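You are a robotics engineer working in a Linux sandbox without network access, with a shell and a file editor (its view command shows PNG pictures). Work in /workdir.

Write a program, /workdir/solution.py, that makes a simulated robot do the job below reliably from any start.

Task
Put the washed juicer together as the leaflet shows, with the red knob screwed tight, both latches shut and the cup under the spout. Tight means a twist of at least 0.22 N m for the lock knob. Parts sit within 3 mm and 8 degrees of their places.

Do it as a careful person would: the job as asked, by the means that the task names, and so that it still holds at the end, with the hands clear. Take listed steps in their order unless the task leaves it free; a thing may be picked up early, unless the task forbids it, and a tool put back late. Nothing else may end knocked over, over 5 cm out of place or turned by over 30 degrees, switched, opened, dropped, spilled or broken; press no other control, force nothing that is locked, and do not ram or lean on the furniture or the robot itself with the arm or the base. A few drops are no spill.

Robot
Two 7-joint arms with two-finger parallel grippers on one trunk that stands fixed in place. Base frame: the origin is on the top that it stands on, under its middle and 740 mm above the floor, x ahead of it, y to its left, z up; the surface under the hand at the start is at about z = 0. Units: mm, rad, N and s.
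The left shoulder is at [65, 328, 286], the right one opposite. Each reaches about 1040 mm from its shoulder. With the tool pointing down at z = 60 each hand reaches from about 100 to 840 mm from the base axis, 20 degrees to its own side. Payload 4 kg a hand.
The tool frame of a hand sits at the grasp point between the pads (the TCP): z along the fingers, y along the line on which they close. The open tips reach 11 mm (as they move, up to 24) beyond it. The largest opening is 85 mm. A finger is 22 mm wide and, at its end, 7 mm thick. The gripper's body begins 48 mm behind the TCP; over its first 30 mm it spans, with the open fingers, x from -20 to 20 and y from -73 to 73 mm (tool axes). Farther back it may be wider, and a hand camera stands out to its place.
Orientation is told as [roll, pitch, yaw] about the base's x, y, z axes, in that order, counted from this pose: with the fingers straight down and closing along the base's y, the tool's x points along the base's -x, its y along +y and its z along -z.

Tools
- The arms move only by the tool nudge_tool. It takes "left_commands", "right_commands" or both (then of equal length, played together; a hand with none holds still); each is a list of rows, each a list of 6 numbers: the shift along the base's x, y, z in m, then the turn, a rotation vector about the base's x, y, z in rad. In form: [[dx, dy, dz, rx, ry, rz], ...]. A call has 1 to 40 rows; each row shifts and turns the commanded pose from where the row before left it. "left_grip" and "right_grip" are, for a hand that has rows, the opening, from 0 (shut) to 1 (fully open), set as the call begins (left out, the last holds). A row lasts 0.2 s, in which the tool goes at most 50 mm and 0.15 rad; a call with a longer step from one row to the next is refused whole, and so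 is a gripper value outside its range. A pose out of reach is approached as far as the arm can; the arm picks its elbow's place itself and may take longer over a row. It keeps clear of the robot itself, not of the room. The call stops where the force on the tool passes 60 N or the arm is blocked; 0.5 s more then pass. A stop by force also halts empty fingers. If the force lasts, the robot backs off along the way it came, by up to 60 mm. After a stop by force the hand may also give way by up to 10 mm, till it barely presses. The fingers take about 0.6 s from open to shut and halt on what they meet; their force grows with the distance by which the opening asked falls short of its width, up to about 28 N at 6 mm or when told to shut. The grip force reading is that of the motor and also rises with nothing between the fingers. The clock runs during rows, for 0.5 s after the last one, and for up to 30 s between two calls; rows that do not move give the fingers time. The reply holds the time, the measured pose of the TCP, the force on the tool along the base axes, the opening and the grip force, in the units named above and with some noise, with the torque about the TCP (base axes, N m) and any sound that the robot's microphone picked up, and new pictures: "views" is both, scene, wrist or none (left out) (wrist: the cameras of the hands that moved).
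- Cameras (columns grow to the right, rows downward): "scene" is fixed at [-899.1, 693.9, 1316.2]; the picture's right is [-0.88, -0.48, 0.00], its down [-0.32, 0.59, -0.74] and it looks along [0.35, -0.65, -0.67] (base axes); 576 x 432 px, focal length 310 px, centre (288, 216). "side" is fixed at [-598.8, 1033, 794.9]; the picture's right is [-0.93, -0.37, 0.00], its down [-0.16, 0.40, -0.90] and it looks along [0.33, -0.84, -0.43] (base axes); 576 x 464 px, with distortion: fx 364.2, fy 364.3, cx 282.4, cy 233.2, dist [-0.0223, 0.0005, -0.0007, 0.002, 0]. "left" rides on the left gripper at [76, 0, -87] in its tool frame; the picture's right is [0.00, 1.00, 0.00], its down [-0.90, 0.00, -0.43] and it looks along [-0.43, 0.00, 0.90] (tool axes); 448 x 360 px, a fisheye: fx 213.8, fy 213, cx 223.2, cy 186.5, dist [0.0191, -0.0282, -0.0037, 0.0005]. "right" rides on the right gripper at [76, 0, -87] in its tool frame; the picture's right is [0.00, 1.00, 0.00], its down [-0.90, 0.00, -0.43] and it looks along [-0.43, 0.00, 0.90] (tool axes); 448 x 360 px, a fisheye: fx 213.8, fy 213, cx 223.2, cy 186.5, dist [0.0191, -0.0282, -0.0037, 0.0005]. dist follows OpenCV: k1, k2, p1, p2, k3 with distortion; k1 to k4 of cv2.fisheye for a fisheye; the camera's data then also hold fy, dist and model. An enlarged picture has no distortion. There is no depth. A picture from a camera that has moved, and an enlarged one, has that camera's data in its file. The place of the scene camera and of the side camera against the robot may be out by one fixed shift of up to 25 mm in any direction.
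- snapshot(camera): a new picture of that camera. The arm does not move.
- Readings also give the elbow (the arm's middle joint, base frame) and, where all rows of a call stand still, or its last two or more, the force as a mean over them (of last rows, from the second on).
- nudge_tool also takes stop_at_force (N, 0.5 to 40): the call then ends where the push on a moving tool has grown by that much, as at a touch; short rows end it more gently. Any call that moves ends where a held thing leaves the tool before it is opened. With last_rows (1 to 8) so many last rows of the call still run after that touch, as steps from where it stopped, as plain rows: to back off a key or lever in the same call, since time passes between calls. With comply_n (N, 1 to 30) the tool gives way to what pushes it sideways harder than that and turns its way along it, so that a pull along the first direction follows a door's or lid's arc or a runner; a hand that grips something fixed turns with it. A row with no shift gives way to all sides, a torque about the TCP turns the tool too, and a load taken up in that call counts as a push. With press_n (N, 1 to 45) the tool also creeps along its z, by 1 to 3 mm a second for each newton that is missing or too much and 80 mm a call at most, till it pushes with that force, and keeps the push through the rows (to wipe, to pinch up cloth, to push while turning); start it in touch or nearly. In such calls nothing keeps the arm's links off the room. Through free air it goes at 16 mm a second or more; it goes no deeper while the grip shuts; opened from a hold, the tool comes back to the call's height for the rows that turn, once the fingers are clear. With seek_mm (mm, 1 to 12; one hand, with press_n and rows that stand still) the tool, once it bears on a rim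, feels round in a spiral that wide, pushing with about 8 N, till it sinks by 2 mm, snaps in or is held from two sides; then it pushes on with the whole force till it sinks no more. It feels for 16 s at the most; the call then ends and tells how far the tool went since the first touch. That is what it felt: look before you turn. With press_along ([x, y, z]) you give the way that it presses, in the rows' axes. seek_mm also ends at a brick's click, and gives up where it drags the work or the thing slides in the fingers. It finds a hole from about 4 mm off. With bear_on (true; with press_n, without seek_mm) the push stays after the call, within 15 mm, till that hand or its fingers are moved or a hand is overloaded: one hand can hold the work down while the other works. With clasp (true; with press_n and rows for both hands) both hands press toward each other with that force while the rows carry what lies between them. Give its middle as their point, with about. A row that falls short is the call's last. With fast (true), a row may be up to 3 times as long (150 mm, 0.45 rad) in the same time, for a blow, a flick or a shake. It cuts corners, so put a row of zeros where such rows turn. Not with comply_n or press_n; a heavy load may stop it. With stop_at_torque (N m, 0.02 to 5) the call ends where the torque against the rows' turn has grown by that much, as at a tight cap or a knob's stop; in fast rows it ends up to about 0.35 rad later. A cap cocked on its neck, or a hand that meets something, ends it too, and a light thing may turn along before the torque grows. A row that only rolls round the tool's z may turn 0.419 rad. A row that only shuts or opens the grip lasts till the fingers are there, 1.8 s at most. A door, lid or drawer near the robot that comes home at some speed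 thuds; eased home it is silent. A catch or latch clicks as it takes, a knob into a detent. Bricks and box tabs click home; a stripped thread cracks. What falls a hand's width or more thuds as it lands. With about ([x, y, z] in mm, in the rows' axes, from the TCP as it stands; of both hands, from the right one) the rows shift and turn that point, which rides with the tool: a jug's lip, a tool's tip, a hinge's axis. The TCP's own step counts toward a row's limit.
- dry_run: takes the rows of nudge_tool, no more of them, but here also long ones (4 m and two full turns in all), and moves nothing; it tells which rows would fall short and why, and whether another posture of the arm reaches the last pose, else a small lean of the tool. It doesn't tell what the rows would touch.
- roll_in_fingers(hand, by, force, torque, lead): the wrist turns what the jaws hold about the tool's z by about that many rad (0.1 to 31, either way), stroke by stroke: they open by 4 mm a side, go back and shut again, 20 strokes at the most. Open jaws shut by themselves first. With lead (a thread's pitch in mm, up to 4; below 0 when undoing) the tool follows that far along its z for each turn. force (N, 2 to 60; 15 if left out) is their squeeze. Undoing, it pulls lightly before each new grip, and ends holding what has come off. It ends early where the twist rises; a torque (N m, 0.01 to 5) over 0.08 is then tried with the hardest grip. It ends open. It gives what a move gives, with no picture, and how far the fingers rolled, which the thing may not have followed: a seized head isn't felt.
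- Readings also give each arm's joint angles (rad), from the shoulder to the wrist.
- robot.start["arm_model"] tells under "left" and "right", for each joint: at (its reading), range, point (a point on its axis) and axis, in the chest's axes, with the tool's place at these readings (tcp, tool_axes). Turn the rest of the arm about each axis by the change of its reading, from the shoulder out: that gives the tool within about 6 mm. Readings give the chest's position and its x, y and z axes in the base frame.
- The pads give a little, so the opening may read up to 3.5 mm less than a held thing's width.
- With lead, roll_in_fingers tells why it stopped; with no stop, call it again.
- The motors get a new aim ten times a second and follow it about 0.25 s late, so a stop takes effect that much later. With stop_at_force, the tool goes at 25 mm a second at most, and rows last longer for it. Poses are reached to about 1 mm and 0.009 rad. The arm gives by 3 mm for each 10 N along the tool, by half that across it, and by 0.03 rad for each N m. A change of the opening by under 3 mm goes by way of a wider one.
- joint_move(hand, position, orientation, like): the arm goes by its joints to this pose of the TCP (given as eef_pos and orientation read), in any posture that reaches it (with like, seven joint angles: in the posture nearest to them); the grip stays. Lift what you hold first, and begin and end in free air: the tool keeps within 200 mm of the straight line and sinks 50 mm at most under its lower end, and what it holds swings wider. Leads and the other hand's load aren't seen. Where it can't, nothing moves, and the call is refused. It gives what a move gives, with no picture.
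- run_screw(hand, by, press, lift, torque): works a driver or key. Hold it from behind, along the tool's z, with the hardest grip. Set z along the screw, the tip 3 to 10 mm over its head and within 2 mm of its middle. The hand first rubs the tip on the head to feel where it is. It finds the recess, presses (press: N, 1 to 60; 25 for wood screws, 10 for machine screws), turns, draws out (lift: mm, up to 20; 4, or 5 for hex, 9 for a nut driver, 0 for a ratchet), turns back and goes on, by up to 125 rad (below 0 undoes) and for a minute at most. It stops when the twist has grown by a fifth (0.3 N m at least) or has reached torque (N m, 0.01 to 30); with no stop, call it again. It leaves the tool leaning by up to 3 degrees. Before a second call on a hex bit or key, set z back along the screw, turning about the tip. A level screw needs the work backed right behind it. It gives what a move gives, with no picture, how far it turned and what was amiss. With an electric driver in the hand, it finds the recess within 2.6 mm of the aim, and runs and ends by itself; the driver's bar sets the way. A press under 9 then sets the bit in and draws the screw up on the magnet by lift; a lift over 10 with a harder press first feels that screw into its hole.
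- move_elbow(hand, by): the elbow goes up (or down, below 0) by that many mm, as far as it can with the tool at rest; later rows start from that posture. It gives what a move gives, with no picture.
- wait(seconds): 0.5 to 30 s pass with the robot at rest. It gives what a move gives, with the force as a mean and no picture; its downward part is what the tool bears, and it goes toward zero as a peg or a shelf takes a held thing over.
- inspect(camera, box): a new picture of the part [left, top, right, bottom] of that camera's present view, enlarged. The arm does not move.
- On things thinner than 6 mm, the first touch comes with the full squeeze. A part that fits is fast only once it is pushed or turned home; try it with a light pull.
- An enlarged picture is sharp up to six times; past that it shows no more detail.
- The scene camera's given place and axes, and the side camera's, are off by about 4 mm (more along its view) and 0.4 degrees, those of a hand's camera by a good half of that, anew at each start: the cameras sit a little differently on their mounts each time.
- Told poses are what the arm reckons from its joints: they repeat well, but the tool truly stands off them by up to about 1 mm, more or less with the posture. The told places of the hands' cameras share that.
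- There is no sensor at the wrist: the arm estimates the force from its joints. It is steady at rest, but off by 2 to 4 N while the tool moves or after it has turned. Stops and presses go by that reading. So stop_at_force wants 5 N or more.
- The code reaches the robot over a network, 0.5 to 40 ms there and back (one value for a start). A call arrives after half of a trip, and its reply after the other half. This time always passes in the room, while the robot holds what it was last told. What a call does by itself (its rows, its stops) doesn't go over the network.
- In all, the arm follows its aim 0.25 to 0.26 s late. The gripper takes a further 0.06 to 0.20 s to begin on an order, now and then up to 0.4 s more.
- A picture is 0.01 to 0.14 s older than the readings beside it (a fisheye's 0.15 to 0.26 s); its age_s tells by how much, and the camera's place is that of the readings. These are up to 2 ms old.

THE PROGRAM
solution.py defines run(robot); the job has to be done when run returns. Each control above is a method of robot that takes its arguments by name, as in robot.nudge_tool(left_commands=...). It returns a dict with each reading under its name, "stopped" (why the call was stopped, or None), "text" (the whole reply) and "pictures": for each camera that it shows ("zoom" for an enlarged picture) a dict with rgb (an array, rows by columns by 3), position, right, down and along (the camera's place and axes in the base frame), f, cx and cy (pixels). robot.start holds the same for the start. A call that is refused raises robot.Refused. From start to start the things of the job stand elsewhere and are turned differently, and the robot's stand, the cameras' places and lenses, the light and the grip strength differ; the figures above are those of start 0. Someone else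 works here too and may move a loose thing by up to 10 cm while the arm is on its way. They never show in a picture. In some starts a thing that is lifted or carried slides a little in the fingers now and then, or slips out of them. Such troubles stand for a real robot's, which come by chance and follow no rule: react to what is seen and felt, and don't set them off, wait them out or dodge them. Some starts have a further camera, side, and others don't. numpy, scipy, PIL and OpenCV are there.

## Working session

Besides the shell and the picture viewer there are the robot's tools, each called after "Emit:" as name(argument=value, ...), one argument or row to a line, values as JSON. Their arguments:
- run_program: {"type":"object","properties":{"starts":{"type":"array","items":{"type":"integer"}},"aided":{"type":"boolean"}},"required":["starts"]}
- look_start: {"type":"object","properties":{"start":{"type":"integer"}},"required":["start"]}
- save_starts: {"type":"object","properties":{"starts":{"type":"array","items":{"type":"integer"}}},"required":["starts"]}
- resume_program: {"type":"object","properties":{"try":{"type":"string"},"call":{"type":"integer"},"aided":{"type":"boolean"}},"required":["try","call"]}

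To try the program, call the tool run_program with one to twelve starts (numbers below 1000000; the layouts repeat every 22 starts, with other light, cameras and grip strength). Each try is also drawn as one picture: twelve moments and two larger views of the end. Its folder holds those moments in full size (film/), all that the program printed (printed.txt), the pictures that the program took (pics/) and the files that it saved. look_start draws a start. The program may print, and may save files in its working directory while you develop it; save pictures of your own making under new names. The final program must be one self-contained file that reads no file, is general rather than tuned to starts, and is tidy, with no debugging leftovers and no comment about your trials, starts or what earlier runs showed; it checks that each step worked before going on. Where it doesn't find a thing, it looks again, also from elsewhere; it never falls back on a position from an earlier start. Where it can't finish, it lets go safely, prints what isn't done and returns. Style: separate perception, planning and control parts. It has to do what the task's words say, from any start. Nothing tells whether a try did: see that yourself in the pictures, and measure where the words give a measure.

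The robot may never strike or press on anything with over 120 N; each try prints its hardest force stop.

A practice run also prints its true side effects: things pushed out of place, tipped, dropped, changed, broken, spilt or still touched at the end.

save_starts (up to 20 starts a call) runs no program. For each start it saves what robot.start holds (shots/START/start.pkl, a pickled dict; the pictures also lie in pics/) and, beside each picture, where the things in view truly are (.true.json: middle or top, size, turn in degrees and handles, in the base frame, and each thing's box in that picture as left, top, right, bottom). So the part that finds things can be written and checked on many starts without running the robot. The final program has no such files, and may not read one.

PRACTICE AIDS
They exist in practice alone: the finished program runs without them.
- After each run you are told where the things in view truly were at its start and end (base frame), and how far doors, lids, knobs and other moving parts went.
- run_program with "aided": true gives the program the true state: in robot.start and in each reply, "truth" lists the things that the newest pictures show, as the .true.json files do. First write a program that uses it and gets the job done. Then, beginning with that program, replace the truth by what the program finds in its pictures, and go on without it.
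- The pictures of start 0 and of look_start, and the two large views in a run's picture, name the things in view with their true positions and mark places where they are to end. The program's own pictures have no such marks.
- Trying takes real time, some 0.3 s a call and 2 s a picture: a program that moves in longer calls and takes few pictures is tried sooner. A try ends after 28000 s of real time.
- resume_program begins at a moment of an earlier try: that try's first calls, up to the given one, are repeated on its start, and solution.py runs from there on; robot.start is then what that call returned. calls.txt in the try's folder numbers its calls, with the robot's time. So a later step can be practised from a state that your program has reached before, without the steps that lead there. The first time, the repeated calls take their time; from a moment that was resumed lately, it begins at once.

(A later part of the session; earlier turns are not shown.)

```bash
cd /workdir; cat src/a_geometry.py src/b_shapes.py src/c_models.py
```

```text
import collections
import functools
import itertools
import math

import cv2
import numpy as np
from scipy import ndimage
from scipy.spatial import cKDTree
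from scipy.spatial.transform import Rotation

# ======================================================================================
# Geometry: rigid poses as 4 x 4 matrices, in mm and rad
# ======================================================================================

HANDS = ("left", "right")
TOOL_DOWN = np.diag([-1.0, 1.0, -1.0])
UP = np.array([0.0, 0.0, 1.0])
CUBE_CORNERS = np.array(list(itertools.product((-1, 1), repeat=3)), float)


def unit(v):
    v = np.asarray(v, float)
    return v / np.maximum(np.linalg.norm(v, axis=-1, keepdims=True), 1e-12)


def wrap(angle, period=2 * math.pi):
    return (angle + period / 2) % period - period / 2


def rot(vector):
    return Rotation.from_rotvec(vector).as_matrix()


def rotvec(matrix):
    return Rotation.from_matrix(matrix).as_rotvec()


def axis_turns(axis, angles):
    """Rotations about a coordinate axis, one for each angle."""
    cross = np.cross(np.eye(3), np.eye(3)[axis])
    angles = angles[..., None, None]
    return np.eye(3) + np.sin(angles) * cross + (1 - np.cos(angles)) * (cross @ cross)


def frame(position=(0, 0, 0), rotation=None):
    pose = np.eye(4)
    pose[:3, 3] = position
    if rotation is not None:
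        pose[:3, :3] = rotation
    return pose


def shift(x=0.0, y=0.0, z=0.0):
    return frame((x, y, z))


def turn(x=0.0, y=0.0, z=0.0):
    return frame(rotation=rot((x, y, z)))


def upright(x, y, z=0.0, yaw=0.0):
    return frame((x, y, z), rot((0, 0, yaw)))


def inverse(pose):
    return frame(-pose[:3, :3].T @ pose[:3, 3], pose[:3, :3].T)


def apply(pose, points):
    return np.asarray(points, float) @ pose[:3, :3].T + pose[:3, 3]


def yaw_of(pose):
    return math.atan2(pose[1, 0] - pose[0, 1], pose[0, 0] + pose[1, 1])


def tilt_of(pose):
    return math.acos(np.clip(pose[2, 2], -1, 1))


def gap(a, b):
    """Distance and angle between two poses."""
    return np.linalg.norm(a[:3, 3] - b[:3, 3]), np.linalg.norm(rotvec(a[:3, :3] @ b[:3, :3].T))


def slid(before, after):
    """`before`, shifted and turned on the table as far as `after` is."""
    return frame((*after[:2, 3], before[2, 3]), rot(UP * yaw_of(after @ inverse(before))) @ before[:3, :3])


def between(a, b, share):
    spin = rotvec(b[:3, :3] @ a[:3, :3].T)
    return frame(a[:3, 3] + share * (b[:3, 3] - a[:3, 3]), rot(share * spin) @ a[:3, :3])


def tool_frame(position, along, closing):
    """Tool pose whose fingers point `along` and close on the line `closing`."""
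    z = unit(along)
    y = unit(np.asarray(closing, float) - z * (z @ closing))
    return frame(position, np.column_stack([np.cross(y, z), y, z]))


def polar(radius, angle, z=0.0):
    angle = np.asarray(angle, float)
    return np.stack(np.broadcast_arrays(radius * np.cos(angle), radius * np.sin(angle), z), -1)
from a_geometry import *

# ======================================================================================
# Shapes: triangle meshes with the edges that a camera can see
# ======================================================================================

SIDES = 48


def stadium(radius, length=0.0):
    """Outline of a circle about the origin, drawn out towards -y by `length`."""
    if not length:
        return polar(radius, np.arange(SIDES) * 2 * math.pi / SIDES)[:, :2]
    half = polar(radius, np.linspace(0, math.pi, SIDES // 2 + 1))[:, :2]
    return np.vstack([half, -half - (0, length)])


def hexagon(flats, corners=6):
    """Hexagon with a flat facing +x, `flats` across, with `corners` points on its outline."""
    angle = np.arange(corners) * 2 * math.pi / corners + (math.pi / 6 if corners == 6 else 0)
    return polar(flats / 2 / np.cos(wrap(angle, math.pi / 3)), angle)[:, :2]


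def rounded(half_x, half_y, radius):
    arc = np.linspace(0, math.pi / 2, 5)
    signs = ((1, 1), (-1, 1), (-1, -1), (1, -1))
    return np.vstack([polar(radius, arc + k * math.pi / 2)[:, :2] + (sx * (half_x - radius), sy * (half_y - radius))
                      for k, (sx, sy) in enumerate(signs)])


def ring(outline, z):
    return np.column_stack([outline, np.full(len(outline), float(z))])


def cap(points):
    """Triangles that fill a flat outline which runs anticlockwise about z."""
    left, out = list(range(len(points))), []
    while len(left) > 3:
        for k in range(len(left)):
            ear = [left[k - 1], left[k], left[(k + 1) % len(left)]]
            corners = points[ear, :2]
            sides = np.roll(corners, -1, 0) - corners
            rest = points[[i for i in left if i not in ear], None, :2] - corners
            inside = (sides[:, 0] * rest[..., 1] - sides[:, 1] * rest[..., 0] > -1e-9).all(1)
            if sides[0, 0] * sides[1, 1] - sides[0, 1] * sides[1, 0] > 1e-9 and not inside.any():
                break
        out.append(ear)
        del left[k]
    return points[np.array(out + [left])]


def ball_triangles(balls):
    """A rough skin over balls, which are rows of x, y, z and radius."""
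    rim = polar(1, np.arange(5) * math.pi / 2)
    upper = np.array([(a, b, UP) for a, b in zip(rim, rim[1:])])
    faces = 1.45 * np.concatenate([upper, upper[:, ::-1] * (1, 1, -1)])
    return (balls[:, None, None, :3] + faces * balls[:, None, None, 3:]).reshape(-1, 3, 3)


class Shape:
    """Triangles, and the outward edges between them, each with the normals of its two faces."""

    def __init__(self, triangles, opaque, edges, normals, sharp):
        self.triangles, self.opaque = triangles, opaque
        self.edges, self.normals, self.sharp = edges, normals, sharp
        self._skins = {}

    @classmethod
    def loft(cls, rings, hollow=False, clear=False, smooth=False):
        """Skin over rings that go up the outside; a hollow shape goes on down the inside."""
        rings = np.array(list(rings) + ([rings[0]] if hollow else []), float)
        a, d = rings[:-1], rings[1:]
        b, c = np.roll(a, -1, 1), np.roll(d, -1, 1)
        faces = [np.stack([a, b, c], 2).reshape(-1, 3, 3), np.stack([a, c, d], 2).reshape(-1, 3, 3)]
        if not hollow:
            faces += [cap(rings[0])[:, ::-1], cap(rings[-1])]
        faces = np.concatenate(faces)
        normal = unit(np.cross(faces[:, 1] - faces[:, 0], faces[:, 2] - faces[:, 0]))
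        seen, edges, normals = {}, [], []
        for index, face in enumerate(faces):
            for k in range(3):
                p, q = face[k], face[(k + 1) % 3]
                other = seen.get((q.tobytes(), p.tobytes()))
                if other is None:
                    seen[p.tobytes(), q.tobytes()] = index
                elif np.cross(normal[index], normal[other]) @ unit(q - p) > 0.02:
                    edges.append((p, q))
                    normals.append((normal[index], normal[other]))
        normals = np.array(normals)
        sharp = ((normals[:, 0] * normals[:, 1]).sum(1) < 0.88) & (not smooth)
        return cls(faces, np.full(len(faces), not clear), np.array(edges), normals, np.where(sharp, 1 + clear, 0))

    @classmethod
    def lathe(cls, profile, length=0.0, **kind):
        return cls.loft([ring(stadium(r, length), z) for r, z in profile], **kind)

    @classmethod
    def prism(cls, outline, low, high, **kind):
        return cls.loft([ring(outline, low), ring(outline, high)], **kind)

    @classmethod
    def box(cls, x, y, z, **kind):
        return cls.prism([(x[0], y[0]), (x[1], y[0]), (x[1], y[1]), (x[0], y[1])], *z, **kind)

    @classmethod
    def pebble(cls, centre, size, radius):
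        """Box with all its edges rounded."""
        half, rings = np.array(size) / 2, []
        for angle in np.r_[np.linspace(-1.4, 0, 4), np.linspace(1e-9, 1.4, 4)]:
            inset = radius * (1 - math.cos(angle))
            z = (half[2] - radius) * (1 if angle > 0 else -1) + radius * math.sin(angle)
            rings.append(ring(rounded(half[0] - inset, half[1] - inset, radius - inset), z) + centre)
        return cls.loft(rings, smooth=True)

    def __add__(self, other):
        names = ("triangles", "opaque", "edges", "normals", "sharp")
        return Shape(*(np.concatenate([getattr(self, n), getattr(other, n)]) for n in names))

    def moved(self, pose):
        return Shape(apply(pose, self.triangles), self.opaque, apply(pose, self.edges),
                     self.normals @ pose[:3, :3].T, self.sharp)

    def showing(self, test):
        """The same solid with only those edges to look for whose middles (x, y, z) pass the test."""
        keep = test(*self.edges.mean(1).T)
        return Shape(self.triangles, self.opaque, self.edges[keep], self.normals[keep], self.sharp[keep])

    def plain(self):
        return self.showing(lambda x, y, z: np.zeros(len(x), bool))

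    def solid(self, pose):
        """The triangles that hide what lies behind them."""
        return apply(pose, self.triangles[self.opaque])

    def outline(self, eye):
        """Indices of the edges that stand out when seen from `eye`: creases and silhouettes."""
        facing = np.einsum("efk,ek->ef", self.normals, eye - self.edges.mean(1)) > 0
        shown = (facing[:, 0] != facing[:, 1]) | ((self.sharp == 1) & facing.any(1)) | (self.sharp == 2)
        return np.flatnonzero(shown)

    def skin(self, spacing=3.0):
        """Points all over the surface, for clearance checks."""
        if spacing not in self._skins:
            clouds = []
            for face in self.triangles:
                lengths = np.linalg.norm(np.roll(face, -1, 0) - np.roll(face, -2, 0), axis=1)
                apex, left, right = np.roll(face, -lengths.argmin(), 0)
                base = np.linspace(left, right, int(lengths.min() / spacing * 1.5) + 2)
                clouds.append(np.linspace(base, apex, int(lengths.max() / spacing * 1.5) + 2).reshape(-1, 3))
            cloud = np.concatenate(clouds)
            cells = np.round(cloud / spacing).astype(np.int64) @ (1 << 40, 1 << 20, 1)
            self._skins[spacing] = cloud[np.unique(cells, return_index=True)[1]]
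        return self._skins[spacing]
from b_shapes import *

# ======================================================================================
# Models: the gripper, the fixed surroundings and the parts of the juicer
# ======================================================================================

FULL_OPENING = 85.0
PAD_HALF_WIDTH = 11.0


def finger_reach(opening):
    """How far the fingertips stand beyond the TCP."""
    return math.sqrt(57.15 ** 2 - (opening / 2 - 5.5) ** 2) - 32.6


@functools.lru_cache(maxsize=None)
def hand_boxes(opening):
    """The half of the hand on the tool's +y side, as poses and half sizes of boxes."""
    half, tip = opening / 2, finger_reach(opening)
    elbow = (55 + 7 * min(opening / 40, 1), -67 - 24 * opening / FULL_OPENING)

    def block(x, y, z):
        return shift(*np.mean([x, y, z], 1)), np.ptp([x, y, z], axis=1) / 2

    def link(a, b, half_width, half_thickness):
        along = np.subtract(b, a)
        pose = shift(0, *np.add(a, b) / 2) @ turn(x=-math.atan2(*along))
        return pose, (half_width, half_thickness, np.linalg.norm(along) / 2 + half_thickness / 2)

    boxes = [block((-11, 11), (half, half + 7), (tip - 38, tip)),
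             block((-7.5, 7.5), (half + 7, half + 13), (tip - 42, tip - 6.5)),
             link((half + 6, tip - 43), (half + 27, tip - 50), 14, 6),
             link((13, -81), (half + 7.6, tip - 46), 19, 6.5),
             link((half + 25.5, tip - 50), elbow, 13.5, 7),
             link((30, -100), elbow, 13, 9),
             block((-17, 17), (0, 30), (-70, -49)),
             block((-30, 30), (0, 42), (-100, -70)),
             block((-40, 40), (0, 42), (-135, -100)),
             block((-55, -30), (0, 16), (-126, -85)),
             block((35, 102), (0, 17), (-135, -83)),
             block((30, 86), (0, 47), (-180, -131)),
             block((-46, 46), (0, 46), (-355, -131))]
    return np.array([pose for pose, _ in boxes]), np.array([size for _, size in boxes], float)


@functools.lru_cache(maxsize=None)
def finger_triangles(opening):
    """What the hand hides from its own camera, in the tool's frame."""
    poses, sizes = hand_boxes(opening)
    cube = Shape.box((-1, 1), (-1, 1), (-1, 1)).triangles
    half = np.concatenate([apply(pose, cube * (size + 0.8)) for pose, size in zip(poses[:8], sizes[:8])])
    return np.concatenate([half, half[:, ::-1] * (1, -1, 1)])


MAST = (Shape.lathe([(51, 0), (51, 62)]) + Shape.box((-110, 72), (-28, 28), (60, 107))
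        + Shape.lathe([(19, 100), (19, 800)]))
ARM_FOOT = Shape.lathe([(48, 0), (48, 200), (62, 250), (62, 345)]) + Shape.box((-72, 0), (-38, 38), (0, 95))
TABLE_FRONT = -110.0

Grasp = collections.namedtuple("Grasp", "tool width spare cost fits", defaults=[True])
LEANS = np.radians([0, 10, -10, 20, -20, 30, -30, 42, -42])
ALL_ROUND = np.radians(np.arange(0, 360, 15))


def pinches(centre, closing, width, bite, floor, spare=26.0, cost=0.0, leans=LEANS, along=-UP):
    """Grasps that close on `centre`, with the tips up to `bite` beyond it and never below `floor`.

    The part's own shape lets the fingers open by `spare` more than its `width`.
    """
    out = []
    for side, lean in itertools.product((1, -1), leans):
        lean *= side
        aside = np.clip(lean * 17, -6, 6) if centre[2] - floor < bite + 4 else 0.0
        depth = min(bite, (centre[2] - floor - (PAD_HALF_WIDTH - abs(aside)) * abs(math.sin(lean))) / math.cos(lean))
        tool = tool_frame(centre, along, side * np.asarray(closing, float)) @ turn(y=lean)
        tool = tool @ shift(aside, 0, depth - finger_reach(width))
        out.append(Grasp(tool, width, min(spare, FULL_OPENING - width), cost + (lean / 0.45) ** 2))
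    return out


def across(height, width, bite, floor, angles=ALL_ROUND[:12], **more):
    """Grasps across the axis of a part that stands on it."""
    return [g for a in angles for g in pinches((0, 0, height), polar(1, a), width, bite, floor, **more)]


def makeshift(grasps):
    """The grasps, marked as good for moving the part on the table but not for fitting it."""
    return [grasp._replace(fits=False) for grasp in grasps]


GREY, GREEN, RED, ORANGE = (0.005, 0.02), (-0.11, 0.15), (0.33, 0.02), (0.32, 0.1)


class Part:
    """A loose part. Its origin is at the middle of its foot; `seat` is its place in the frame of its `mate`.

    period: the turn after which it fits again, 0 for a round part
    hover, mouth: from how high it comes to its seat, and how far from home it begins to fit closely
    thread: how far it goes in by screwing
    play: how far it may stay out of its seat along x, y and z if it is not home
    push: the force that presses it home
    squeeze: by how much the fingers close past its width
    tint, badge: its colour (see View.tint), and a mark on it as its shape and colour
    """

    def __init__(self, name, shape, grasps=(), mate=None, seat=(0, 0, 0), period=2 * math.pi, hover=0.0, mouth=0.0,
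                 thread=0.0, play=(0.8, 0.8, 5), push=12.0, squeeze=FULL_OPENING, tint=GREY, badge=None):
        self.name, self.shape, self.grasps, self.mate = name, shape, list(grasps), mate
        self.seat, self.period, self.hover, self.mouth, self.thread = shift(*seat), period, hover, mouth, thread
        self.play, self.push, self.squeeze = np.array(play, float), push, squeeze
        self.colours = [colour for colour in ((shape, tint), badge) if colour and colour[1]]
        corners = shape.triangles.reshape(-1, 3)
        self.middle = (corners.min(0) + corners.max(0)) / 2
        self.radius = np.linalg.norm(corners - self.middle, axis=1).max()
        self.height = corners[:, 2].max()
        self.box = self.middle + CUBE_CORNERS * (corners.max(0) - self.middle)

    def turns(self):
        """The turns about its axis that leave it looking the same."""
        return np.arange(0, 2 * math.pi - 0.01, self.period) if self.period else ALL_ROUND


def motor_shape():
    def wall(radius):
        corner = polar(radius, np.linspace(-math.acos(42 / radius), 0, 9))[:, :2] - (0, 80)
        return np.vstack([corner, stadium(radius, 80)[:SIDES // 2 + 1], corner[::-1] * (-1, 1)])

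    deck = Shape.prism(np.vstack([wall(69.5), [(-42, -80), (42, -80)]]), 9, 95).showing(
        lambda x, y, z: (np.abs(x) < 42.1) & (y < -79))
    shaft = Shape.loft([ring(hexagon(12), 112), ring(hexagon(12), 128.4), ring(hexagon(9.6), 130)])
    return (deck + Shape.prism(np.vstack([wall(72), wall(69.5)[::-1]]), 5, 100).showing(lambda x, y, z: z > 6)
            + Shape.lathe([(72, 5), (72, 9)], 80).showing(lambda x, y, z: (z < 6) | ((np.abs(x) < 42) & (y < 0)))
            + Shape.lathe([(20, 94), (20, 112.7), (18, 114.7)]) + shaft + Shape.lathe([(3.9, 125), (3.9, 143), (2.9, 144)])
            + Shape.lathe([(36, 0), (36, 11), (33, 11), (33, 8)]).moved(shift(COASTER))
            + Shape.box((-88, 88), (-87, -49), (43, 57)).plain() + Shape.box((-14, 14), (60, 79), (28, 52)).plain())


def bowl_shape():
    wall = Shape.lathe([(68, 0), (68, 8), (72, 8), (72, 45), (69.8, 45), (69.8, 6.3), (65, 6.3), (65, 0)], 80, hollow=True)
    well = Shape.lathe([(58.7, 0), (58.7, 20.5), (56, 20.5), (56, 3), (20.9, 3), (20.9, 0)], hollow=True)
    spout = Shape.lathe([(11, 71), (11, 84.5), (8, 84.5), (8, 107), (7, 108)]).moved(shift(z=20) @ turn(y=math.pi / 2))
    return (wall.showing(lambda x, y, z: (z > 7) | (np.hypot(x, y - np.clip(y, -80, 0)) > 66))
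            + well.showing(lambda x, y, z: (z > 2) | (np.hypot(x, y) < 30))
            + Shape.box((-30, 30), (-131.8, -85), (2.9, 3)).showing(lambda x, y, z: z > 2.95)
            + spout.showing(lambda x, y, z: x > 72) + Shape.lathe([(66, 0.5), (66, 1.5)], 80).plain())


def cover_shape():
    dome = [(54.5 + 17.5 * math.cos(a), 15 + 24.5 * math.sin(a)) for a in np.linspace(0, 1.5, 7)]
    chute = Shape.lathe([(29.1, 32), (29.1, 64), (26.5, 64), (26.5, 80), (23.4, 80), (23.4, 32)], hollow=True, clear=True)
    lug = Shape.box((69.3, 80), (-80, -56), (6, 15.5))
    return (Shape.lathe([(67, 0), (67, 5.9), (71.9, 6)] + dome, 80, clear=True, smooth=True)
            + chute.showing(lambda x, y, z: (z > 33) | (np.hypot(x, y) < 25)) + lug + lug.moved(shift(-149.3)))


def cup_shape():
    rim = [(28.35 + 1.17 * math.cos(a), 79.5 + 1.17 * math.sin(a)) for a in np.linspace(-1.57, 4.19, 12)]
    floor = Shape.lathe([(23, 2.9), (23, 3)], clear=True).showing(lambda x, y, z: z > 2.95)
    return Shape.lathe([(23.1, 0), (28.5, 79)], clear=True, smooth=True) + floor + Shape.lathe(rim, hollow=True, smooth=True)


def drawer_shape():
    outer, inner = rounded(39.8, 32, 3.7), rounded(37.3, 29.5, 1.3)
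    return (Shape.loft([ring(outer, 0), ring(outer, 78), ring(inner, 78), ring(inner, 3)], clear=True)
            + Shape.pebble((0, -44.5, 47.5), (24, 27, 16), 2.5))


def coupling_shape():
    flange, outer, top, hole = stadium(19.6), *(hexagon(flats, SIDES) for flats in (24.2, 21.6, 13))
    return Shape.loft([ring(flange, 0), ring(flange, 4), ring(outer, 4), ring(outer, 14.5), ring(top, 16),
                       ring(hole, 16), ring(hole, 0)], hollow=True)


def basket_shape():
    profile = [(31.5, 0), (31.5, 2), (51.4, 34), (54.4, 34), (54.4, 38), (50.4, 38), (50.4, 34), (30, 3), (18.1, 3), (18.1, 12)]
    hole = hexagon(25.5, SIDES)
    return Shape.loft([ring(stadium(r), z) for r, z in profile] + [ring(hole, 12), ring(hole, 0)], hollow=True)


COASTER = 107.0
HEX = math.pi / 3
ARROW = Shape.prism([(-5, -4.75), (7.9, 0), (-5, 4.75)], 24, 25.21).showing(lambda x, y, z: z > 25)
MOTOR = Part("motor unit", motor_shape())
DRAWER = Part("pulp drawer", drawer_shape(),
              pinches((0, -49, 47.5), (1, 0, 0), 24, 8, 20, leans=np.radians([20, 30, 42, 55]))
              + pinches((0, -30.7, 68), (0, 1, 0), 2.5, 10, 57.5, cost=0.2)
              + across(70, 64, 12, 58, angles=[math.pi / 2], cost=0.2)
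              + [g for side in (1, -1) for g in pinches((38.5 * side, 0, 68), (1, 0, 0), 2.5, 12, 50, cost=0.4)],
              MOTOR, (0, -112.6, 9.7), hover=100, play=(1.5, 5, 0.5), push=8, tint=GREEN)
CUP = Part("cup", cup_shape(), across(72, 58, 12, 50), MOTOR, (COASTER, 0, 8), period=0, hover=110, mouth=6,
           play=(4, 4, 0.5), push=0, squeeze=2.5, tint=None)
BOWL = Part("bowl", bowl_shape(),
            pinches((0, -57.3, 13), (0, 1, 0), 3, 9, 5) + pinches((-70.9, -40, 33), (1, 0, 0), 2.5, 14, 12, 13, cost=1.5),
            MOTOR, (0, 0, 95), hover=65, mouth=21, tint=GREEN)
TIP = Part("spout tip", Shape.pebble((0, 0, 12.6), (33, 25, 25.2), 4.3) + ARROW,
           pinches((0, 0, 12.6), (0, 1, 0), 25, 9, 3) + pinches((0, 0, 12.6), (1, 0, 0), 33, 9, 3, cost=0.2)
           + makeshift(across(12.6, 37.8, 9, 3, angles=np.radians([34, -34, 46, -46]), cost=3)),
           BOWL, (101, 0, 7.5), hover=60, mouth=24, play=(5, 0.8, 0.8), badge=(ARROW, GREEN))
COLLAR = Part("seal collar", Shape.lathe([(28, 0), (28, 9), (25.1, 15), (20.7, 15), (20.7, 1.5), (22.2, 0)], hollow=True),
              across(6, 56, 5, 1.8), MOTOR, (0, 0, 98), period=0, hover=62, mouth=18, tint=ORANGE)
COUPLING = Part("coupling", coupling_shape(), across(10, 24.2, 5, 5.5, angles=np.arange(3) * HEX),
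                MOTOR, (0, 0, 114), period=HEX, hover=45, mouth=16)
BASKET = Part("basket", basket_shape(), across(8, 36.2, 4, 4.5, spare=6, leans=LEANS[:5])
              + [g for a in ALL_ROUND for g in pinches(polar(50.5, a, 32), polar(1, a, -0.66), 4, 11, 10, cost=2,
                                                       along=-polar(0.66, a, 1), leans=LEANS[:5])],
              COUPLING, (0, 0, 4), period=HEX, hover=42, mouth=13, push=0)
KNOB = Part("lock knob", Shape.lathe([(14, 0), (14, 21), (13, 22), (5.5, 22), (5.5, 21.5)]),
            across(13, 28, 9, 3, leans=LEANS[:1]) + makeshift(across(13, 28, 9, 3, leans=LEANS[1:])),
            MOTOR, (0, 0, 130), period=0, hover=42, mouth=7, thread=7.5, push=5, tint=RED)
COVER = Part("cover", cover_shape(), across(54, 58.2, 9, 43, angles=np.radians([75, 90, 105])),
             BOWL, (0, 0, 39), hover=42, mouth=8, tint=None)
DISH = Part("feed dish", Shape.lathe([(30.6, 0), (30.6, 11), (52, 14.4), (55.1, 30), (52.5, 30), (49.8, 18),
                                      (27.3, 15.4), (27.3, 0)], hollow=True),
            [g for a in ALL_ROUND for g in pinches(polar(52.7, a, 25), polar(1, a, -0.2), 2.6, 6, 19.5,
                                                   along=-polar(0.2, a, 1), leans=LEANS[:7])],
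            COVER, (0, 0, 64), period=0, hover=34, mouth=17, push=0, tint=GREEN)
PUSHER = Part("pusher", Shape.lathe([(20.2, 0), (22.2, 2), (22.2, 55), (28.8, 55), (28.8, 58.5), (27.5, 60), (14, 60),
                                     (14, 83), (11, 86)]),
              across(73, 28, 10, 62), COVER, (0, 0, 28), period=0, hover=85, mouth=56, push=8)
PARTS = (DRAWER, CUP, BOWL, TIP, COLLAR, COUPLING, BASKET, KNOB, COVER, DISH, PUSHER)
LEAFLET = Part("leaflet", Shape.prism([(-96.5, 0), (96.5, 0), (96.5, 265)], -210, 210)
               .moved(frame(rotation=[[0, 0, 1], [1, 0, 0], [0, 1, 0]]))
               .showing(lambda x, y, z: np.abs(z - (y + 96.5) * 265 / 193) < 1), tint=None)

LATCH = (Shape.box((-0.3, 3.3), (-12.6, 12.6), (0, 104)) + Shape.pebble((-2.6, 0, 105.7), (13.2, 26, 9), 1.5)
         + Shape.pebble((7, 0, 107), (8, 26, 6.2), 1.5))
LATCH_HEAD = (10.8, 0, 109)
LATCH_OPEN = math.radians(30)


def latch_pose(side, angle):
    """The latch on the motor unit's +x (side 1) or -x side (side -1), standing off by `angle`."""
    return shift(0, -68, 50) @ turn(z=0 if side > 0 else math.pi) @ shift(83) @ turn(y=angle)
```

```bash
cd /workdir; cat src/d_vision.py src/e_search.py
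```

```text
from c_models import *

# ======================================================================================
# Perception, part 1: pictures, and fitting a shape's edges to them
# ======================================================================================

FAINT_EDGE = 0.07


def camera_pose(picture):
    axes = np.column_stack([picture["right"], picture["down"], picture["along"]])
    u, _, vt = np.linalg.svd(axes)
    return frame(picture["position"], u @ vt)


class View:
    """An enlarged picture, which has no distortion, with the place of its camera."""

    def __init__(self, picture, mount=None, blockers=None):
        self.rgb = np.asarray(picture["rgb"])
        self.f, self.centre = float(picture["f"]), np.array([picture["cx"], picture["cy"]], float)
        self.told = camera_pose(picture)
        self.mount = np.eye(4) if mount is None else mount
        self.blockers = np.zeros((0, 3, 3)) if blockers is None else blockers
        self.size = np.array(self.rgb.shape[1::-1])

    @property
    @functools.lru_cache(maxsize=6)
    def tone(self):
        return cv2.GaussianBlur(np.sqrt(self.rgb.astype(np.float32) + 8), (0, 0), 0.7)

    @property
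    def pose(self):
        return self.told @ self.mount

    @property
    def eye(self):
        return self.pose[:3, 3]

    def local(self, points):
        return apply(inverse(self.pose), points)

    def pixels(self, local):
        return self.f * local[..., :2] / np.maximum(local[..., 2:], 1e-3) + self.centre

    def project(self, points):
        return self.pixels(self.local(points))

    def inside(self, pixels, margin=3):
        return ((pixels > margin) & (pixels < self.size - 1 - margin)).all(-1)

    def scale(self, point):
        """Millimetres to a pixel at that point."""
        return max(self.local(point)[2], 20.0) / self.f

    def hidden(self, points, triangles, slack=0.8):
        """Which points lie behind any of the triangles or behind the hand."""
        faces = self.local(np.concatenate([triangles, self.blockers]))
        faces = faces[(faces[..., 2] > 1).all(1)]
        local = self.local(points)
        out = np.zeros(len(points), bool)
        if not len(faces) or not len(points):
            return out
        corner, spot = self.pixels(faces), self.pixels(local)
        side = np.roll(corner, -1, 1) - corner
        area = side[:, 0, 0] * side[:, 1, 1] - side[:, 0, 1] * side[:, 1, 0]
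        low, high = corner.min(1), corner.max(1)
        keep = (area < -1e-6) & (low < spot.max(0)).all(1) & (high > spot.min(0)).all(1)
        corner, side, area, low, high, faces = (a[keep] for a in (corner, side, area, low, high, faces))
        x, y = spot[:, :1], spot[:, 1:]
        p, t = np.nonzero((x >= low[:, 0]) & (x <= high[:, 0]) & (y >= low[:, 1]) & (y <= high[:, 1]))
        offset = spot[p, None] - corner[t]
        share = (side[t, :, 0] * offset[..., 1] - side[t, :, 1] * offset[..., 0]) / area[t, None]
        depth = 1 / np.maximum((share / faces[t][:, [2, 0, 1], 2]).sum(1), 1e-9)
        out[p[(share >= 0).all(1) & (depth < local[p, 2] - slack)]] = True
        return out

    def covered(self, triangles):
        """1 for each pixel that any of the triangles covers, else 0."""
        faces = self.local(triangles)
        corners = self.pixels(faces[(faces[..., 2] > 5).all(1)])
        corners = corners[(corners.max(1) > 0).all(1) & (corners.min(1) < self.size).all(1)]
        mask = np.zeros(self.size[::-1], np.uint8)
        for corner in np.round(corners).astype(np.int32):
            cv2.fillConvexPoly(mask, corner, 1)
        return mask

    def tint(self, triangles):
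        """How much redder than green, and how much greener than blue, the triangles look; None if unseen."""
        depth = cv2.distanceTransform(self.covered(triangles), cv2.DIST_L2, 3) * (1 - self.covered(self.blockers))
        if not depth.any():
            return None
        colour = np.median(self.rgb[depth > min(2, 0.6 * depth.max())], axis=0)
        return -np.diff(colour) / (colour.sum() + 10)

    @functools.lru_cache(maxsize=14)
    def field(self, blur):
        """Edge direction as a doubled angle, with a length of 1 on a clear edge and 0 on a plain face."""
        if blur:
            return cv2.GaussianBlur(self.field(0), (0, 0), blur) * math.sqrt(1 + blur * blur / 2.5)
        gx, gy = (cv2.Sobel(self.tone, cv2.CV_32F, *order, scale=1 / 8) for order in ((1, 0), (0, 1)))
        xx, yy, xy = (gx * gx).mean(2), (gy * gy).mean(2), (gx * gy).mean(2)
        return np.dstack([xx - yy, 2 * xy]) / (xx + yy + FAINT_EDGE ** 2)[..., None]


def lookup(image, pixels):
    """The image at fractional pixels, zero outside it."""
    flat = np.ascontiguousarray(pixels.reshape(-1, 2), np.float32)
    flat = np.concatenate([flat, np.zeros((-len(flat) % 1024 or 1024, 2), np.float32)]).reshape(-1, 1024, 2)
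    values = cv2.remap(image, flat, None, cv2.INTER_LINEAR)
    return values.reshape(-1, *image.shape[2:])[:pixels.size // 2].reshape(pixels.shape[:-1] + image.shape[2:])


class Trace:
    """Points on those edges of a shape that one view should show, in the shape's own frame."""

    def __init__(self, view, shape, pose, others=None, step=4.0, most=700):
        self.view = view
        index = shape.outline(apply(inverse(pose), view.eye))
        local = view.local(apply(pose, shape.edges[index]))
        ahead = (local[..., 2] > 5).all(1)
        index, ends = index[ahead], view.pixels(local[ahead])
        length = np.linalg.norm(ends[:, 1] - ends[:, 0], axis=1)
        total = np.r_[0, np.cumsum(length)]
        at = np.arange(0.5, total[-1], step)
        which = np.searchsorted(total, at) - 1
        edge, share = index[which], (at - total[which]) / length[which]
        along = shape.edges[edge, 1] - shape.edges[edge, 0]
        points = shape.edges[edge, 0] + share[:, None] * along
        keep = np.flatnonzero(view.inside(view.project(apply(pose, points))))
        keep = keep[::len(keep) // (2 * most) + 1]
        self.framed = len(keep)
        solid = shape.solid(pose)
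        keep = keep[~view.hidden(apply(pose, points[keep]), solid if others is None else np.concatenate([solid, others]))]
        self.edge, self.share = edge[keep], share[keep]
        self.points, self.along = points[keep], unit(along[keep])

    def __len__(self):
        return len(self.points)

    def drawn(self, poses):
        """Camera coordinates, pixels and edge normals of the points, for one pose or many."""
        relative = inverse(self.view.pose) @ poses
        turned = np.swapaxes(relative[..., :3, :3], -1, -2)
        local, along = self.points @ turned + relative[..., None, :3, 3], self.along @ turned
        tangent = unit(along[..., :2] * local[..., 2:] - local[..., :2] * along[..., 2:])
        return local, self.view.pixels(local), tangent[..., ::-1] * (1, -1)

    def response(self, poses, blur=0):
        """How well the picture bears out each point: 1 on an edge that runs its way."""
        _, pixels, normal = self.drawn(poses)
        field = lookup(self.view.field(blur), pixels)
        x, y = normal[..., 0], normal[..., 1]
        return field[..., 0] * (x * x - y * y) + field[..., 1] * 2 * x * y

    def measure(self, pose, reach):
        """For each point: how far off the picture's edge lies along its normal, and how plain it is."""
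        local, pixels, normal = self.drawn(pose)
        count = int(math.ceil(reach)) + 2
        steps = np.arange(-count, count + 1)
        sideways = np.array([-1.5, 0, 1.5])[:, None, None] * (normal[:, ::-1] * (1, -1))[:, None, None]
        line = pixels[:, None, None] + steps[:, None] * normal[:, None, None] + sideways
        profile = lookup(self.view.tone, np.clip(line, 0, self.view.size - 1)).mean(1)
        slope = np.sqrt(((profile[:, 2:] - profile[:, :-2]) ** 2).mean(2)) / 2
        before, here, after = slope[:, :-2], slope[:, 1:-1], slope[:, 2:]
        where = steps[2:-2] + 0.5 * (before - after) / np.minimum(before - 2 * here + after, -1e-6)
        plain = here ** 2 / (here ** 2 + 0.06 ** 2)
        merit = ((here >= before) & (here > after)) * plain * here ** 0.3 * np.exp(-1.2 * np.minimum((where / reach) ** 2, 9))
        best = (np.arange(len(self)), merit.argmax(1))
        found = merit[best] > 1e-3
        return local, normal, np.where(found, where[best], 0), plain[best] * found

    def support(self, pose, within=1.3):
        """For each point, 0 to 1: whether an edge of its direction lies right there."""
        _, _, offset, plain = self.measure(pose, 2.0)
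        return (np.abs(offset) < within) * np.clip(self.response(pose) * 2, 0, 1) * (plain > 0.15)


def twist(vector):
    return frame(vector[:3], rot(vector[3:]))


def fit(views, shape, pose, loose, others=None, reaches=(5, 3, 2, 1.5), about=None, mount_loose=None, step=4.0):
    """Moves `pose` till the shape's edges lie on those of the views.

    `loose` tells how far the pose may be out, as three shifts and three turns in the frame `about`.
    With `mount_loose` the camera's seat on the hand, which the views share, is corrected as well.
    """
    about = pose if about is None else about
    held = inverse(about) @ pose
    spread = np.maximum(np.r_[loose, np.zeros(6) if mount_loose is None else mount_loose], 1e-6)
    state, mount = np.zeros(12), views[0].mount.copy()
    for reach in reaches:
        traces = [t for t in (Trace(v, shape, pose, others, step) for v in views) if len(t)]
        if not traces:
            break
        for _ in range(2):
            rows, offsets, weights = [], [], []
            base = about @ twist(state[:6])
            for trace in traces:
                local, normal, offset, plain = trace.measure(pose, reach)
                depth = local[:, 2:]
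                pull = trace.view.f / depth * np.hstack([normal, -(normal * local[:, :2] / depth).sum(1, keepdims=True)])
                own = pull @ (inverse(trace.view.pose) @ base)[:3, :3]
                rows.append(np.hstack([own, np.cross(apply(held, trace.points), own), -pull, -np.cross(local, pull)]))
                offsets.append(offset)
                weights.append(plain)
            rows, offsets, weights = np.vstack(rows) * spread, np.concatenate(offsets), np.concatenate(weights)
            change = np.zeros(12)
            for width in (reach, reach * 0.6, reach * 0.4):
                weight = weights / (1 + ((offsets - rows @ change) / width) ** 2) ** 2 * 0.5
                change = np.linalg.solve((rows.T * weight) @ rows + np.eye(12), (rows.T * weight) @ offsets - state / spread)
            state += change * spread
            pose = about @ twist(state[:6]) @ held
            if mount_loose is not None:
                views[0].mount[:] = mount @ twist(state[6:])
    return pose


def agreement(views, shape, pose, others=None):
    """The share of the shape's visible edges that the views bear out, and how many points tell so."""
    traces = [t for t in (Trace(v, shape, pose, others) for v in views) if len(t)]
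    votes = np.concatenate([t.support(pose) for t in traces] + [np.zeros(0)])
    return (float(votes.mean()) if len(votes) else 0.0), len(votes)
from d_vision import *

# ======================================================================================
# Perception, part 2: finding a shape near where it is expected
# ======================================================================================


def grid(counts):
    return np.stack(np.meshgrid(*(np.arange(-n, n + 1) for n in counts), indexing="ij"), -1).astype(float)


def likely_poses(views, shape, pose, span, swing, others, about, keep=3):
    """The poses that suit the views best, within `span` mm and `swing` rad in the x-y plane of `about`."""
    traces = [t for t in (Trace(v, shape, pose, others, 5.0, 90) for v in views) if len(t)]
    if not traces:
        return []
    held = inverse(about) @ pose
    lever = max(np.linalg.norm(apply(held, t.points)[:, :2], axis=1).mean() for t in traces)
    pixel = min(t.view.scale(apply(pose, t.points.mean(0))) for t in traces)

    def poses(moves):
        out = np.tile(np.eye(4), (len(moves), 1, 1))
        out[:, :3, :3], out[:, :2, 3] = axis_turns(2, moves[:, 2] / lever), moves[:, :2]
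        return about @ out @ held

    def merit(moves, step):
        chunks = np.array_split(moves, len(moves) // 400 + 1)
        return np.concatenate([sum(t.response(poses(chunk), round(0.45 * step / pixel, 1)).sum(-1) for t in traces)
                               for chunk in chunks])

    step = max(span / 7, swing * lever / 10, 3 * pixel)
    moves = grid([math.ceil(span / step)] * 2 + [math.ceil(swing * lever / step)]) * step
    merits = merit(moves.reshape(-1, 3), step).reshape(moves.shape[:-1])
    peaks = merits == ndimage.maximum_filter(merits, 3)
    best = moves[peaks][np.argsort(-merits[peaks])[:keep]]
    while step > 3 * pixel:
        step /= 2
        around = grid((2, 2, 2 if swing else 0)).reshape(-1, 3) * step
        best = [move + around[merit(move + around, step).argmax()] for move in best]
    return list(poses(np.array(best)))


Finding = collections.namedtuple("Finding", "pose score points")
CERTAIN, SURE, LIKELY, DOUBTFUL = 0.85, 0.7, 0.52, 0.4
ON_TABLE = (5, 5, 0.7, 0.004, 0.004, 0.1)
IN_FINGERS = (2.5, 2.5, 0.6, 0.02, 0.03, 0.08)
TWISTED = (2.0, 1.0, 1.5, 0.03, 0.04, 0.06)


def locate(views, shape, pose, span, swing, loose, others=None, about=None, enough=SURE):
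    """The best fit of the shape around `pose`; see `likely_poses` and `fit`."""
    about = pose if about is None else about
    best = Finding(pose, 0.0, 0)
    for start in likely_poses(views, shape, pose, span, swing, others, about):
        if best.score < enough and (not best.points or gap(start, best.pose)[0] > 1.0):
            found = fit(views, shape, start, loose, others, about=start @ inverse(pose) @ about)
            best = max(best, Finding(found, *agreement(views, shape, found, others)), key=lambda finding: finding.score)
    return best


# ======================================================================================
# Perception, part 3: finding things anywhere on the table
# ======================================================================================

CELL = 2.5
LEVEL = 8.0


def level_edges(view, known):
    """The view's edges as they would run on a level plane, times their weight, and that weight."""
    field = view.field(0)
    angle = np.arctan2(field[..., 1], field[..., 0]) / 2
    u, v = ((np.indices(view.size[::-1])[::-1] - view.centre[:, None, None]) / view.f).astype(np.float32)
    axes = view.pose[:3, :3].astype(np.float32)
    across = np.dstack([np.cos(angle), np.sin(angle), -u * np.cos(angle) - v * np.sin(angle)]) @ axes[:2].T
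    doubled = 2 * np.arctan2(across[..., 1], across[..., 0])
    steepness = -(axes[2, 0] * u + axes[2, 1] * v + axes[2, 2]) / np.sqrt(1 + u * u + v * v)
    weight = np.clip(steepness - 0.3, 0, 1) ** 2 * (1 - cv2.dilate(view.covered(np.concatenate([known, view.blockers])), None, iterations=3))
    blur = CELL * view.f / view.eye[2]
    strength = np.hypot(field[..., 0], field[..., 1]) * weight * math.sqrt(1 + blur * blur / 2.5)
    return cv2.GaussianBlur(np.dstack([strength * np.cos(doubled), strength * np.sin(doubled), weight]), (0, 0), blur)


@functools.lru_cache(maxsize=20)
def top_edges(shape):
    """Points on the edges that show from above, and the way that each runs."""
    corners = shape.triangles.reshape(-1, 3)
    reach = np.abs(corners[:, :2]).max() * 1.4
    above = View(dict(rgb=np.zeros((200, 200, 3), np.uint8), f=100 * 1500 / reach, cx=100, cy=100,
                      position=(0, 0, 1500), right=(1, 0, 0), down=(0, -1, 0), along=(0, 0, -1)))
    trace = Trace(above, shape, np.eye(4), step=0.5, most=5000)
    keep = np.flatnonzero(np.abs(trace.along[:, 2]) < 0.85)
    keep = keep[np.linspace(0, len(keep) - 1, 110).astype(int)]
    return trace.points[keep], np.arctan2(trace.along[keep, 1], trace.along[keep, 0])


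class Overview:
    """The edges of many views, laid on level planes over a patch of the table, with known things left out."""

    def __init__(self, views, low, high, known):
        self.views, self.low = views, np.array(low, float)
        self.count = np.ceil((np.array(high) - low) / CELL).astype(int)
        self.layers = [(view, level_edges(view, known)) for view in views]
        self._levels = {}

    def level(self, number):
        """The two halves of the edge field on one level, each indexed by x and y."""
        if number not in self._levels:
            plane = np.array([[0, CELL, self.low[0]], [CELL, 0, self.low[1]], [0, 0, number * LEVEL], [0, 0, 1]])
            total = np.zeros((*self.count, 3), np.float32)
            for view, layer in self.layers:
                lens = np.array([[view.f, 0, view.centre[0]], [0, view.f, view.centre[1]], [0, 0, 1]])
                total += cv2.warpPerspective(layer, lens @ inverse(view.pose)[:3] @ plane, tuple(self.count[::-1]),
                                             flags=cv2.INTER_LINEAR | cv2.WARP_INVERSE_MAP)
            self._levels[number] = np.moveaxis(total[..., :2] / (total[..., 2:] + 0.05), -1, 0).astype(np.float16, order="C")
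        return self._levels[number].astype(np.float32)

    def candidates(self, shape, period, most, yaws=None):
        """The upright poses at which the shape's edges are borne out best."""
        points, headings = top_edges(shape)
        lever = np.linalg.norm(points[:, :2], axis=1).mean()
        stride = 2 if lever > 55 else 1
        if yaws is None:
            yaws = np.linspace(0, period, math.ceil(period * lever / (1.6 * CELL * stride)) or 1, endpoint=False)
        pad = int(np.linalg.norm(points[:, :2], axis=1).max() / CELL / stride) + 2
        numbers = np.round(points[:, 2] / LEVEL).astype(int)
        numbers = np.where(numbers > 18, numbers // 4 * 4 + 1, numbers)
        fields = {n: [np.pad(cv2.blur(plane, (stride * 2 - 1,) * 2)[::stride, ::stride], pad) for plane in self.level(n)]
                  for n in set(numbers)}
        rows, columns = -(-self.count // stride)
        best, best_yaw = np.full((rows, columns), -np.inf, np.float32), np.zeros((rows, columns), np.float32)
        for yaw in yaws:
            total = np.zeros_like(best)
            cells = np.round(apply(turn(z=yaw), points)[:, :2] / CELL / stride).astype(int) + pad
            for (i, j), number, heading in zip(cells, numbers, 2 * (headings + yaw)):
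                for plane, share in zip(fields[number], (-math.cos(heading), -math.sin(heading))):
                    cv2.scaleAdd(plane[i:i + rows, j:j + columns], share, total, total)
            best_yaw[total > best] = yaw
            best = np.maximum(best, total)
        peaks = np.argwhere(best == ndimage.maximum_filter(best, int(lever / CELL / stride) + 3))
        peaks = peaks[np.argsort(-best[tuple(peaks.T)])[:most]]
        return [upright(*(self.low + peak * CELL * stride), 0, best_yaw[tuple(peak)]) for peak in peaks]

    def clutter(self, known):
        """Points on low things that no known footprint accounts for."""
        busy = (cv2.blur((np.hypot(*self.level(1)) > 0.75).astype(np.float32), (5, 5)) > 0.35).astype(np.uint8)
        explained = np.zeros_like(busy)
        for outline in known:
            cv2.fillConvexPoly(explained, ((outline - self.low) / CELL).astype(np.int32)[..., ::-1].copy(), 1)
        busy[cv2.dilate(explained, None, iterations=9) > 0] = 0
        spots = self.low + 2 * CELL * np.argwhere(busy[::2, ::2])
        return np.concatenate([ring(spots, z) for z in (4, 14, 24)])


def unlikeness(seen, tint):
    """0 to 1: how far a colour is from the tint, which may show paler or deeper."""
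    if seen is None:
        return 0.0
    off = np.linalg.norm(seen - np.outer(np.linspace(0.7, 2.7, 21), tint), axis=1).min()
    return 1 - math.exp(-(off / 0.11) ** 2)


def locate_resting(view, part, pose, span, others):
    """The best fit of a part that may have slid and turned on the table; a wrong colour lowers its score."""
    turns = bool(part.period) or math.sin(tilt_of(pose)) > 0.3
    swing = min(span * 1.3 / part.radius, 0.3) if turns else 0
    found = locate([view], part.shape, pose, span, swing, np.multiply(ON_TABLE, (1, 1, 1, 1, 1, turns)), others, shift(*pose[:3, 3]))
    unlike = max([unlikeness(view.tint(shape.solid(found.pose)), tint) for shape, tint in part.colours] + [0])
    return found._replace(score=found.score * (1 - 0.5 * unlike))


def recognise(views, part, start, others):
    """Fits the part around `start` in each view by itself, as cameras may disagree, and pools what they tell."""
    middle = apply(start, part.middle)
    findings = [locate_resting(view, part, start, 9, others) for view in views
                if view.inside(view.project(middle), -0.3 * part.radius / view.scale(middle))]
    weights, points = [f.score ** 3 * f.points for f in findings], sum(f.points for f in findings)
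    if not sum(weights):
        return Finding(start, 0.0, points)
    x, y, change, score = np.average([(*f.pose[:2, 3], yaw_of(f.pose @ inverse(start)), f.score) for f in findings], 0, weights)
    return Finding(frame((x, y, start[2, 3]), rot(UP * change) @ start[:3, :3]), score * points / (points + 6), points)


def footprint(shape, pose):
    return cv2.convexHull(apply(pose, shape.triangles.reshape(-1, 3))[:, :2].astype(np.float32))


def search(overview, part, things, plausible, yaws=None):
    """The likeliest place of the part among the things already known, or None; `plausible` rates places from 0 to 1."""
    solids = np.concatenate([shape.solid(pose) for shape, pose in things])
    taken = [footprint(shape, pose) for shape, pose in things if shape not in (LATCH, MOTOR.shape, MAST)]
    best, tries = Finding(None, LIKELY - 0.03, 0), 6 if part.radius > 70 else 16
    for start in overview.candidates(part.shape, part.period, 60, yaws):
        middle = apply(start, part.middle)
        vacant = all(cv2.pointPolygonTest(outline, middle[:2].tolist(), True) < -10 for outline in taken)
        if tries and vacant and best.score < min(SURE, plausible(start)):
            near = np.linalg.norm(solids[:, 0, :2] - middle[:2], axis=1) < part.radius + 330
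            found = recognise(overview.views, part, start, solids[near])
            found = found._replace(score=found.score * plausible(start))
            best = found if found.score > best.score + 0.03 else best
            tries -= 1
    return None if best.pose is None else best


def locate_held(view, part, pose, tool):
    """The best fit of a part in the fingers, where it may have slid, swung or twisted."""
    pads = tool @ turn(x=math.pi / 2)
    unmoved = fit([view], part.shape, pose, IN_FINGERS, reaches=(12, 8, 5, 3, 2, 1.5), about=pads)
    best = Finding(unmoved, *agreement([view], part.shape, unmoved))
    for span, swing, about, loose in ((5, 0.1, pads, IN_FINGERS), (3, 0.14, tool, TWISTED), (16, 0.55, pads, IN_FINGERS)):
        if best.score < CERTAIN:
            start = best.pose if best.score > DOUBTFUL and about is tool else pose
            again = locate([view], part.shape, start, span, swing, loose, about=about, enough=CERTAIN)
            best = again if again.score > best.score + 0.03 else best
    return best


def locate_seated(views, part, seat, others):
    """The best fit of a part at its seat, or short of it on the way in."""
    loose = (*part.play, 0.03, 0.03, 0.04 if part.period else 0)
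    way_out = np.eye(3)[part.play.argmax()] * (-1 if part is DRAWER else 1)
    best = Finding(seat, 0.0, 0)
    for short in (0, 4, 8, 13, 19):
        if best.score < CERTAIN:
            pose = fit(views, part.shape, seat @ shift(*short * way_out), loose, others, (7, 4, 2.5, 1.5))
            found = Finding(pose, *agreement(views, part.shape, pose, others))
            best = found if found.score > best.score + 0.04 else best
    return best
```

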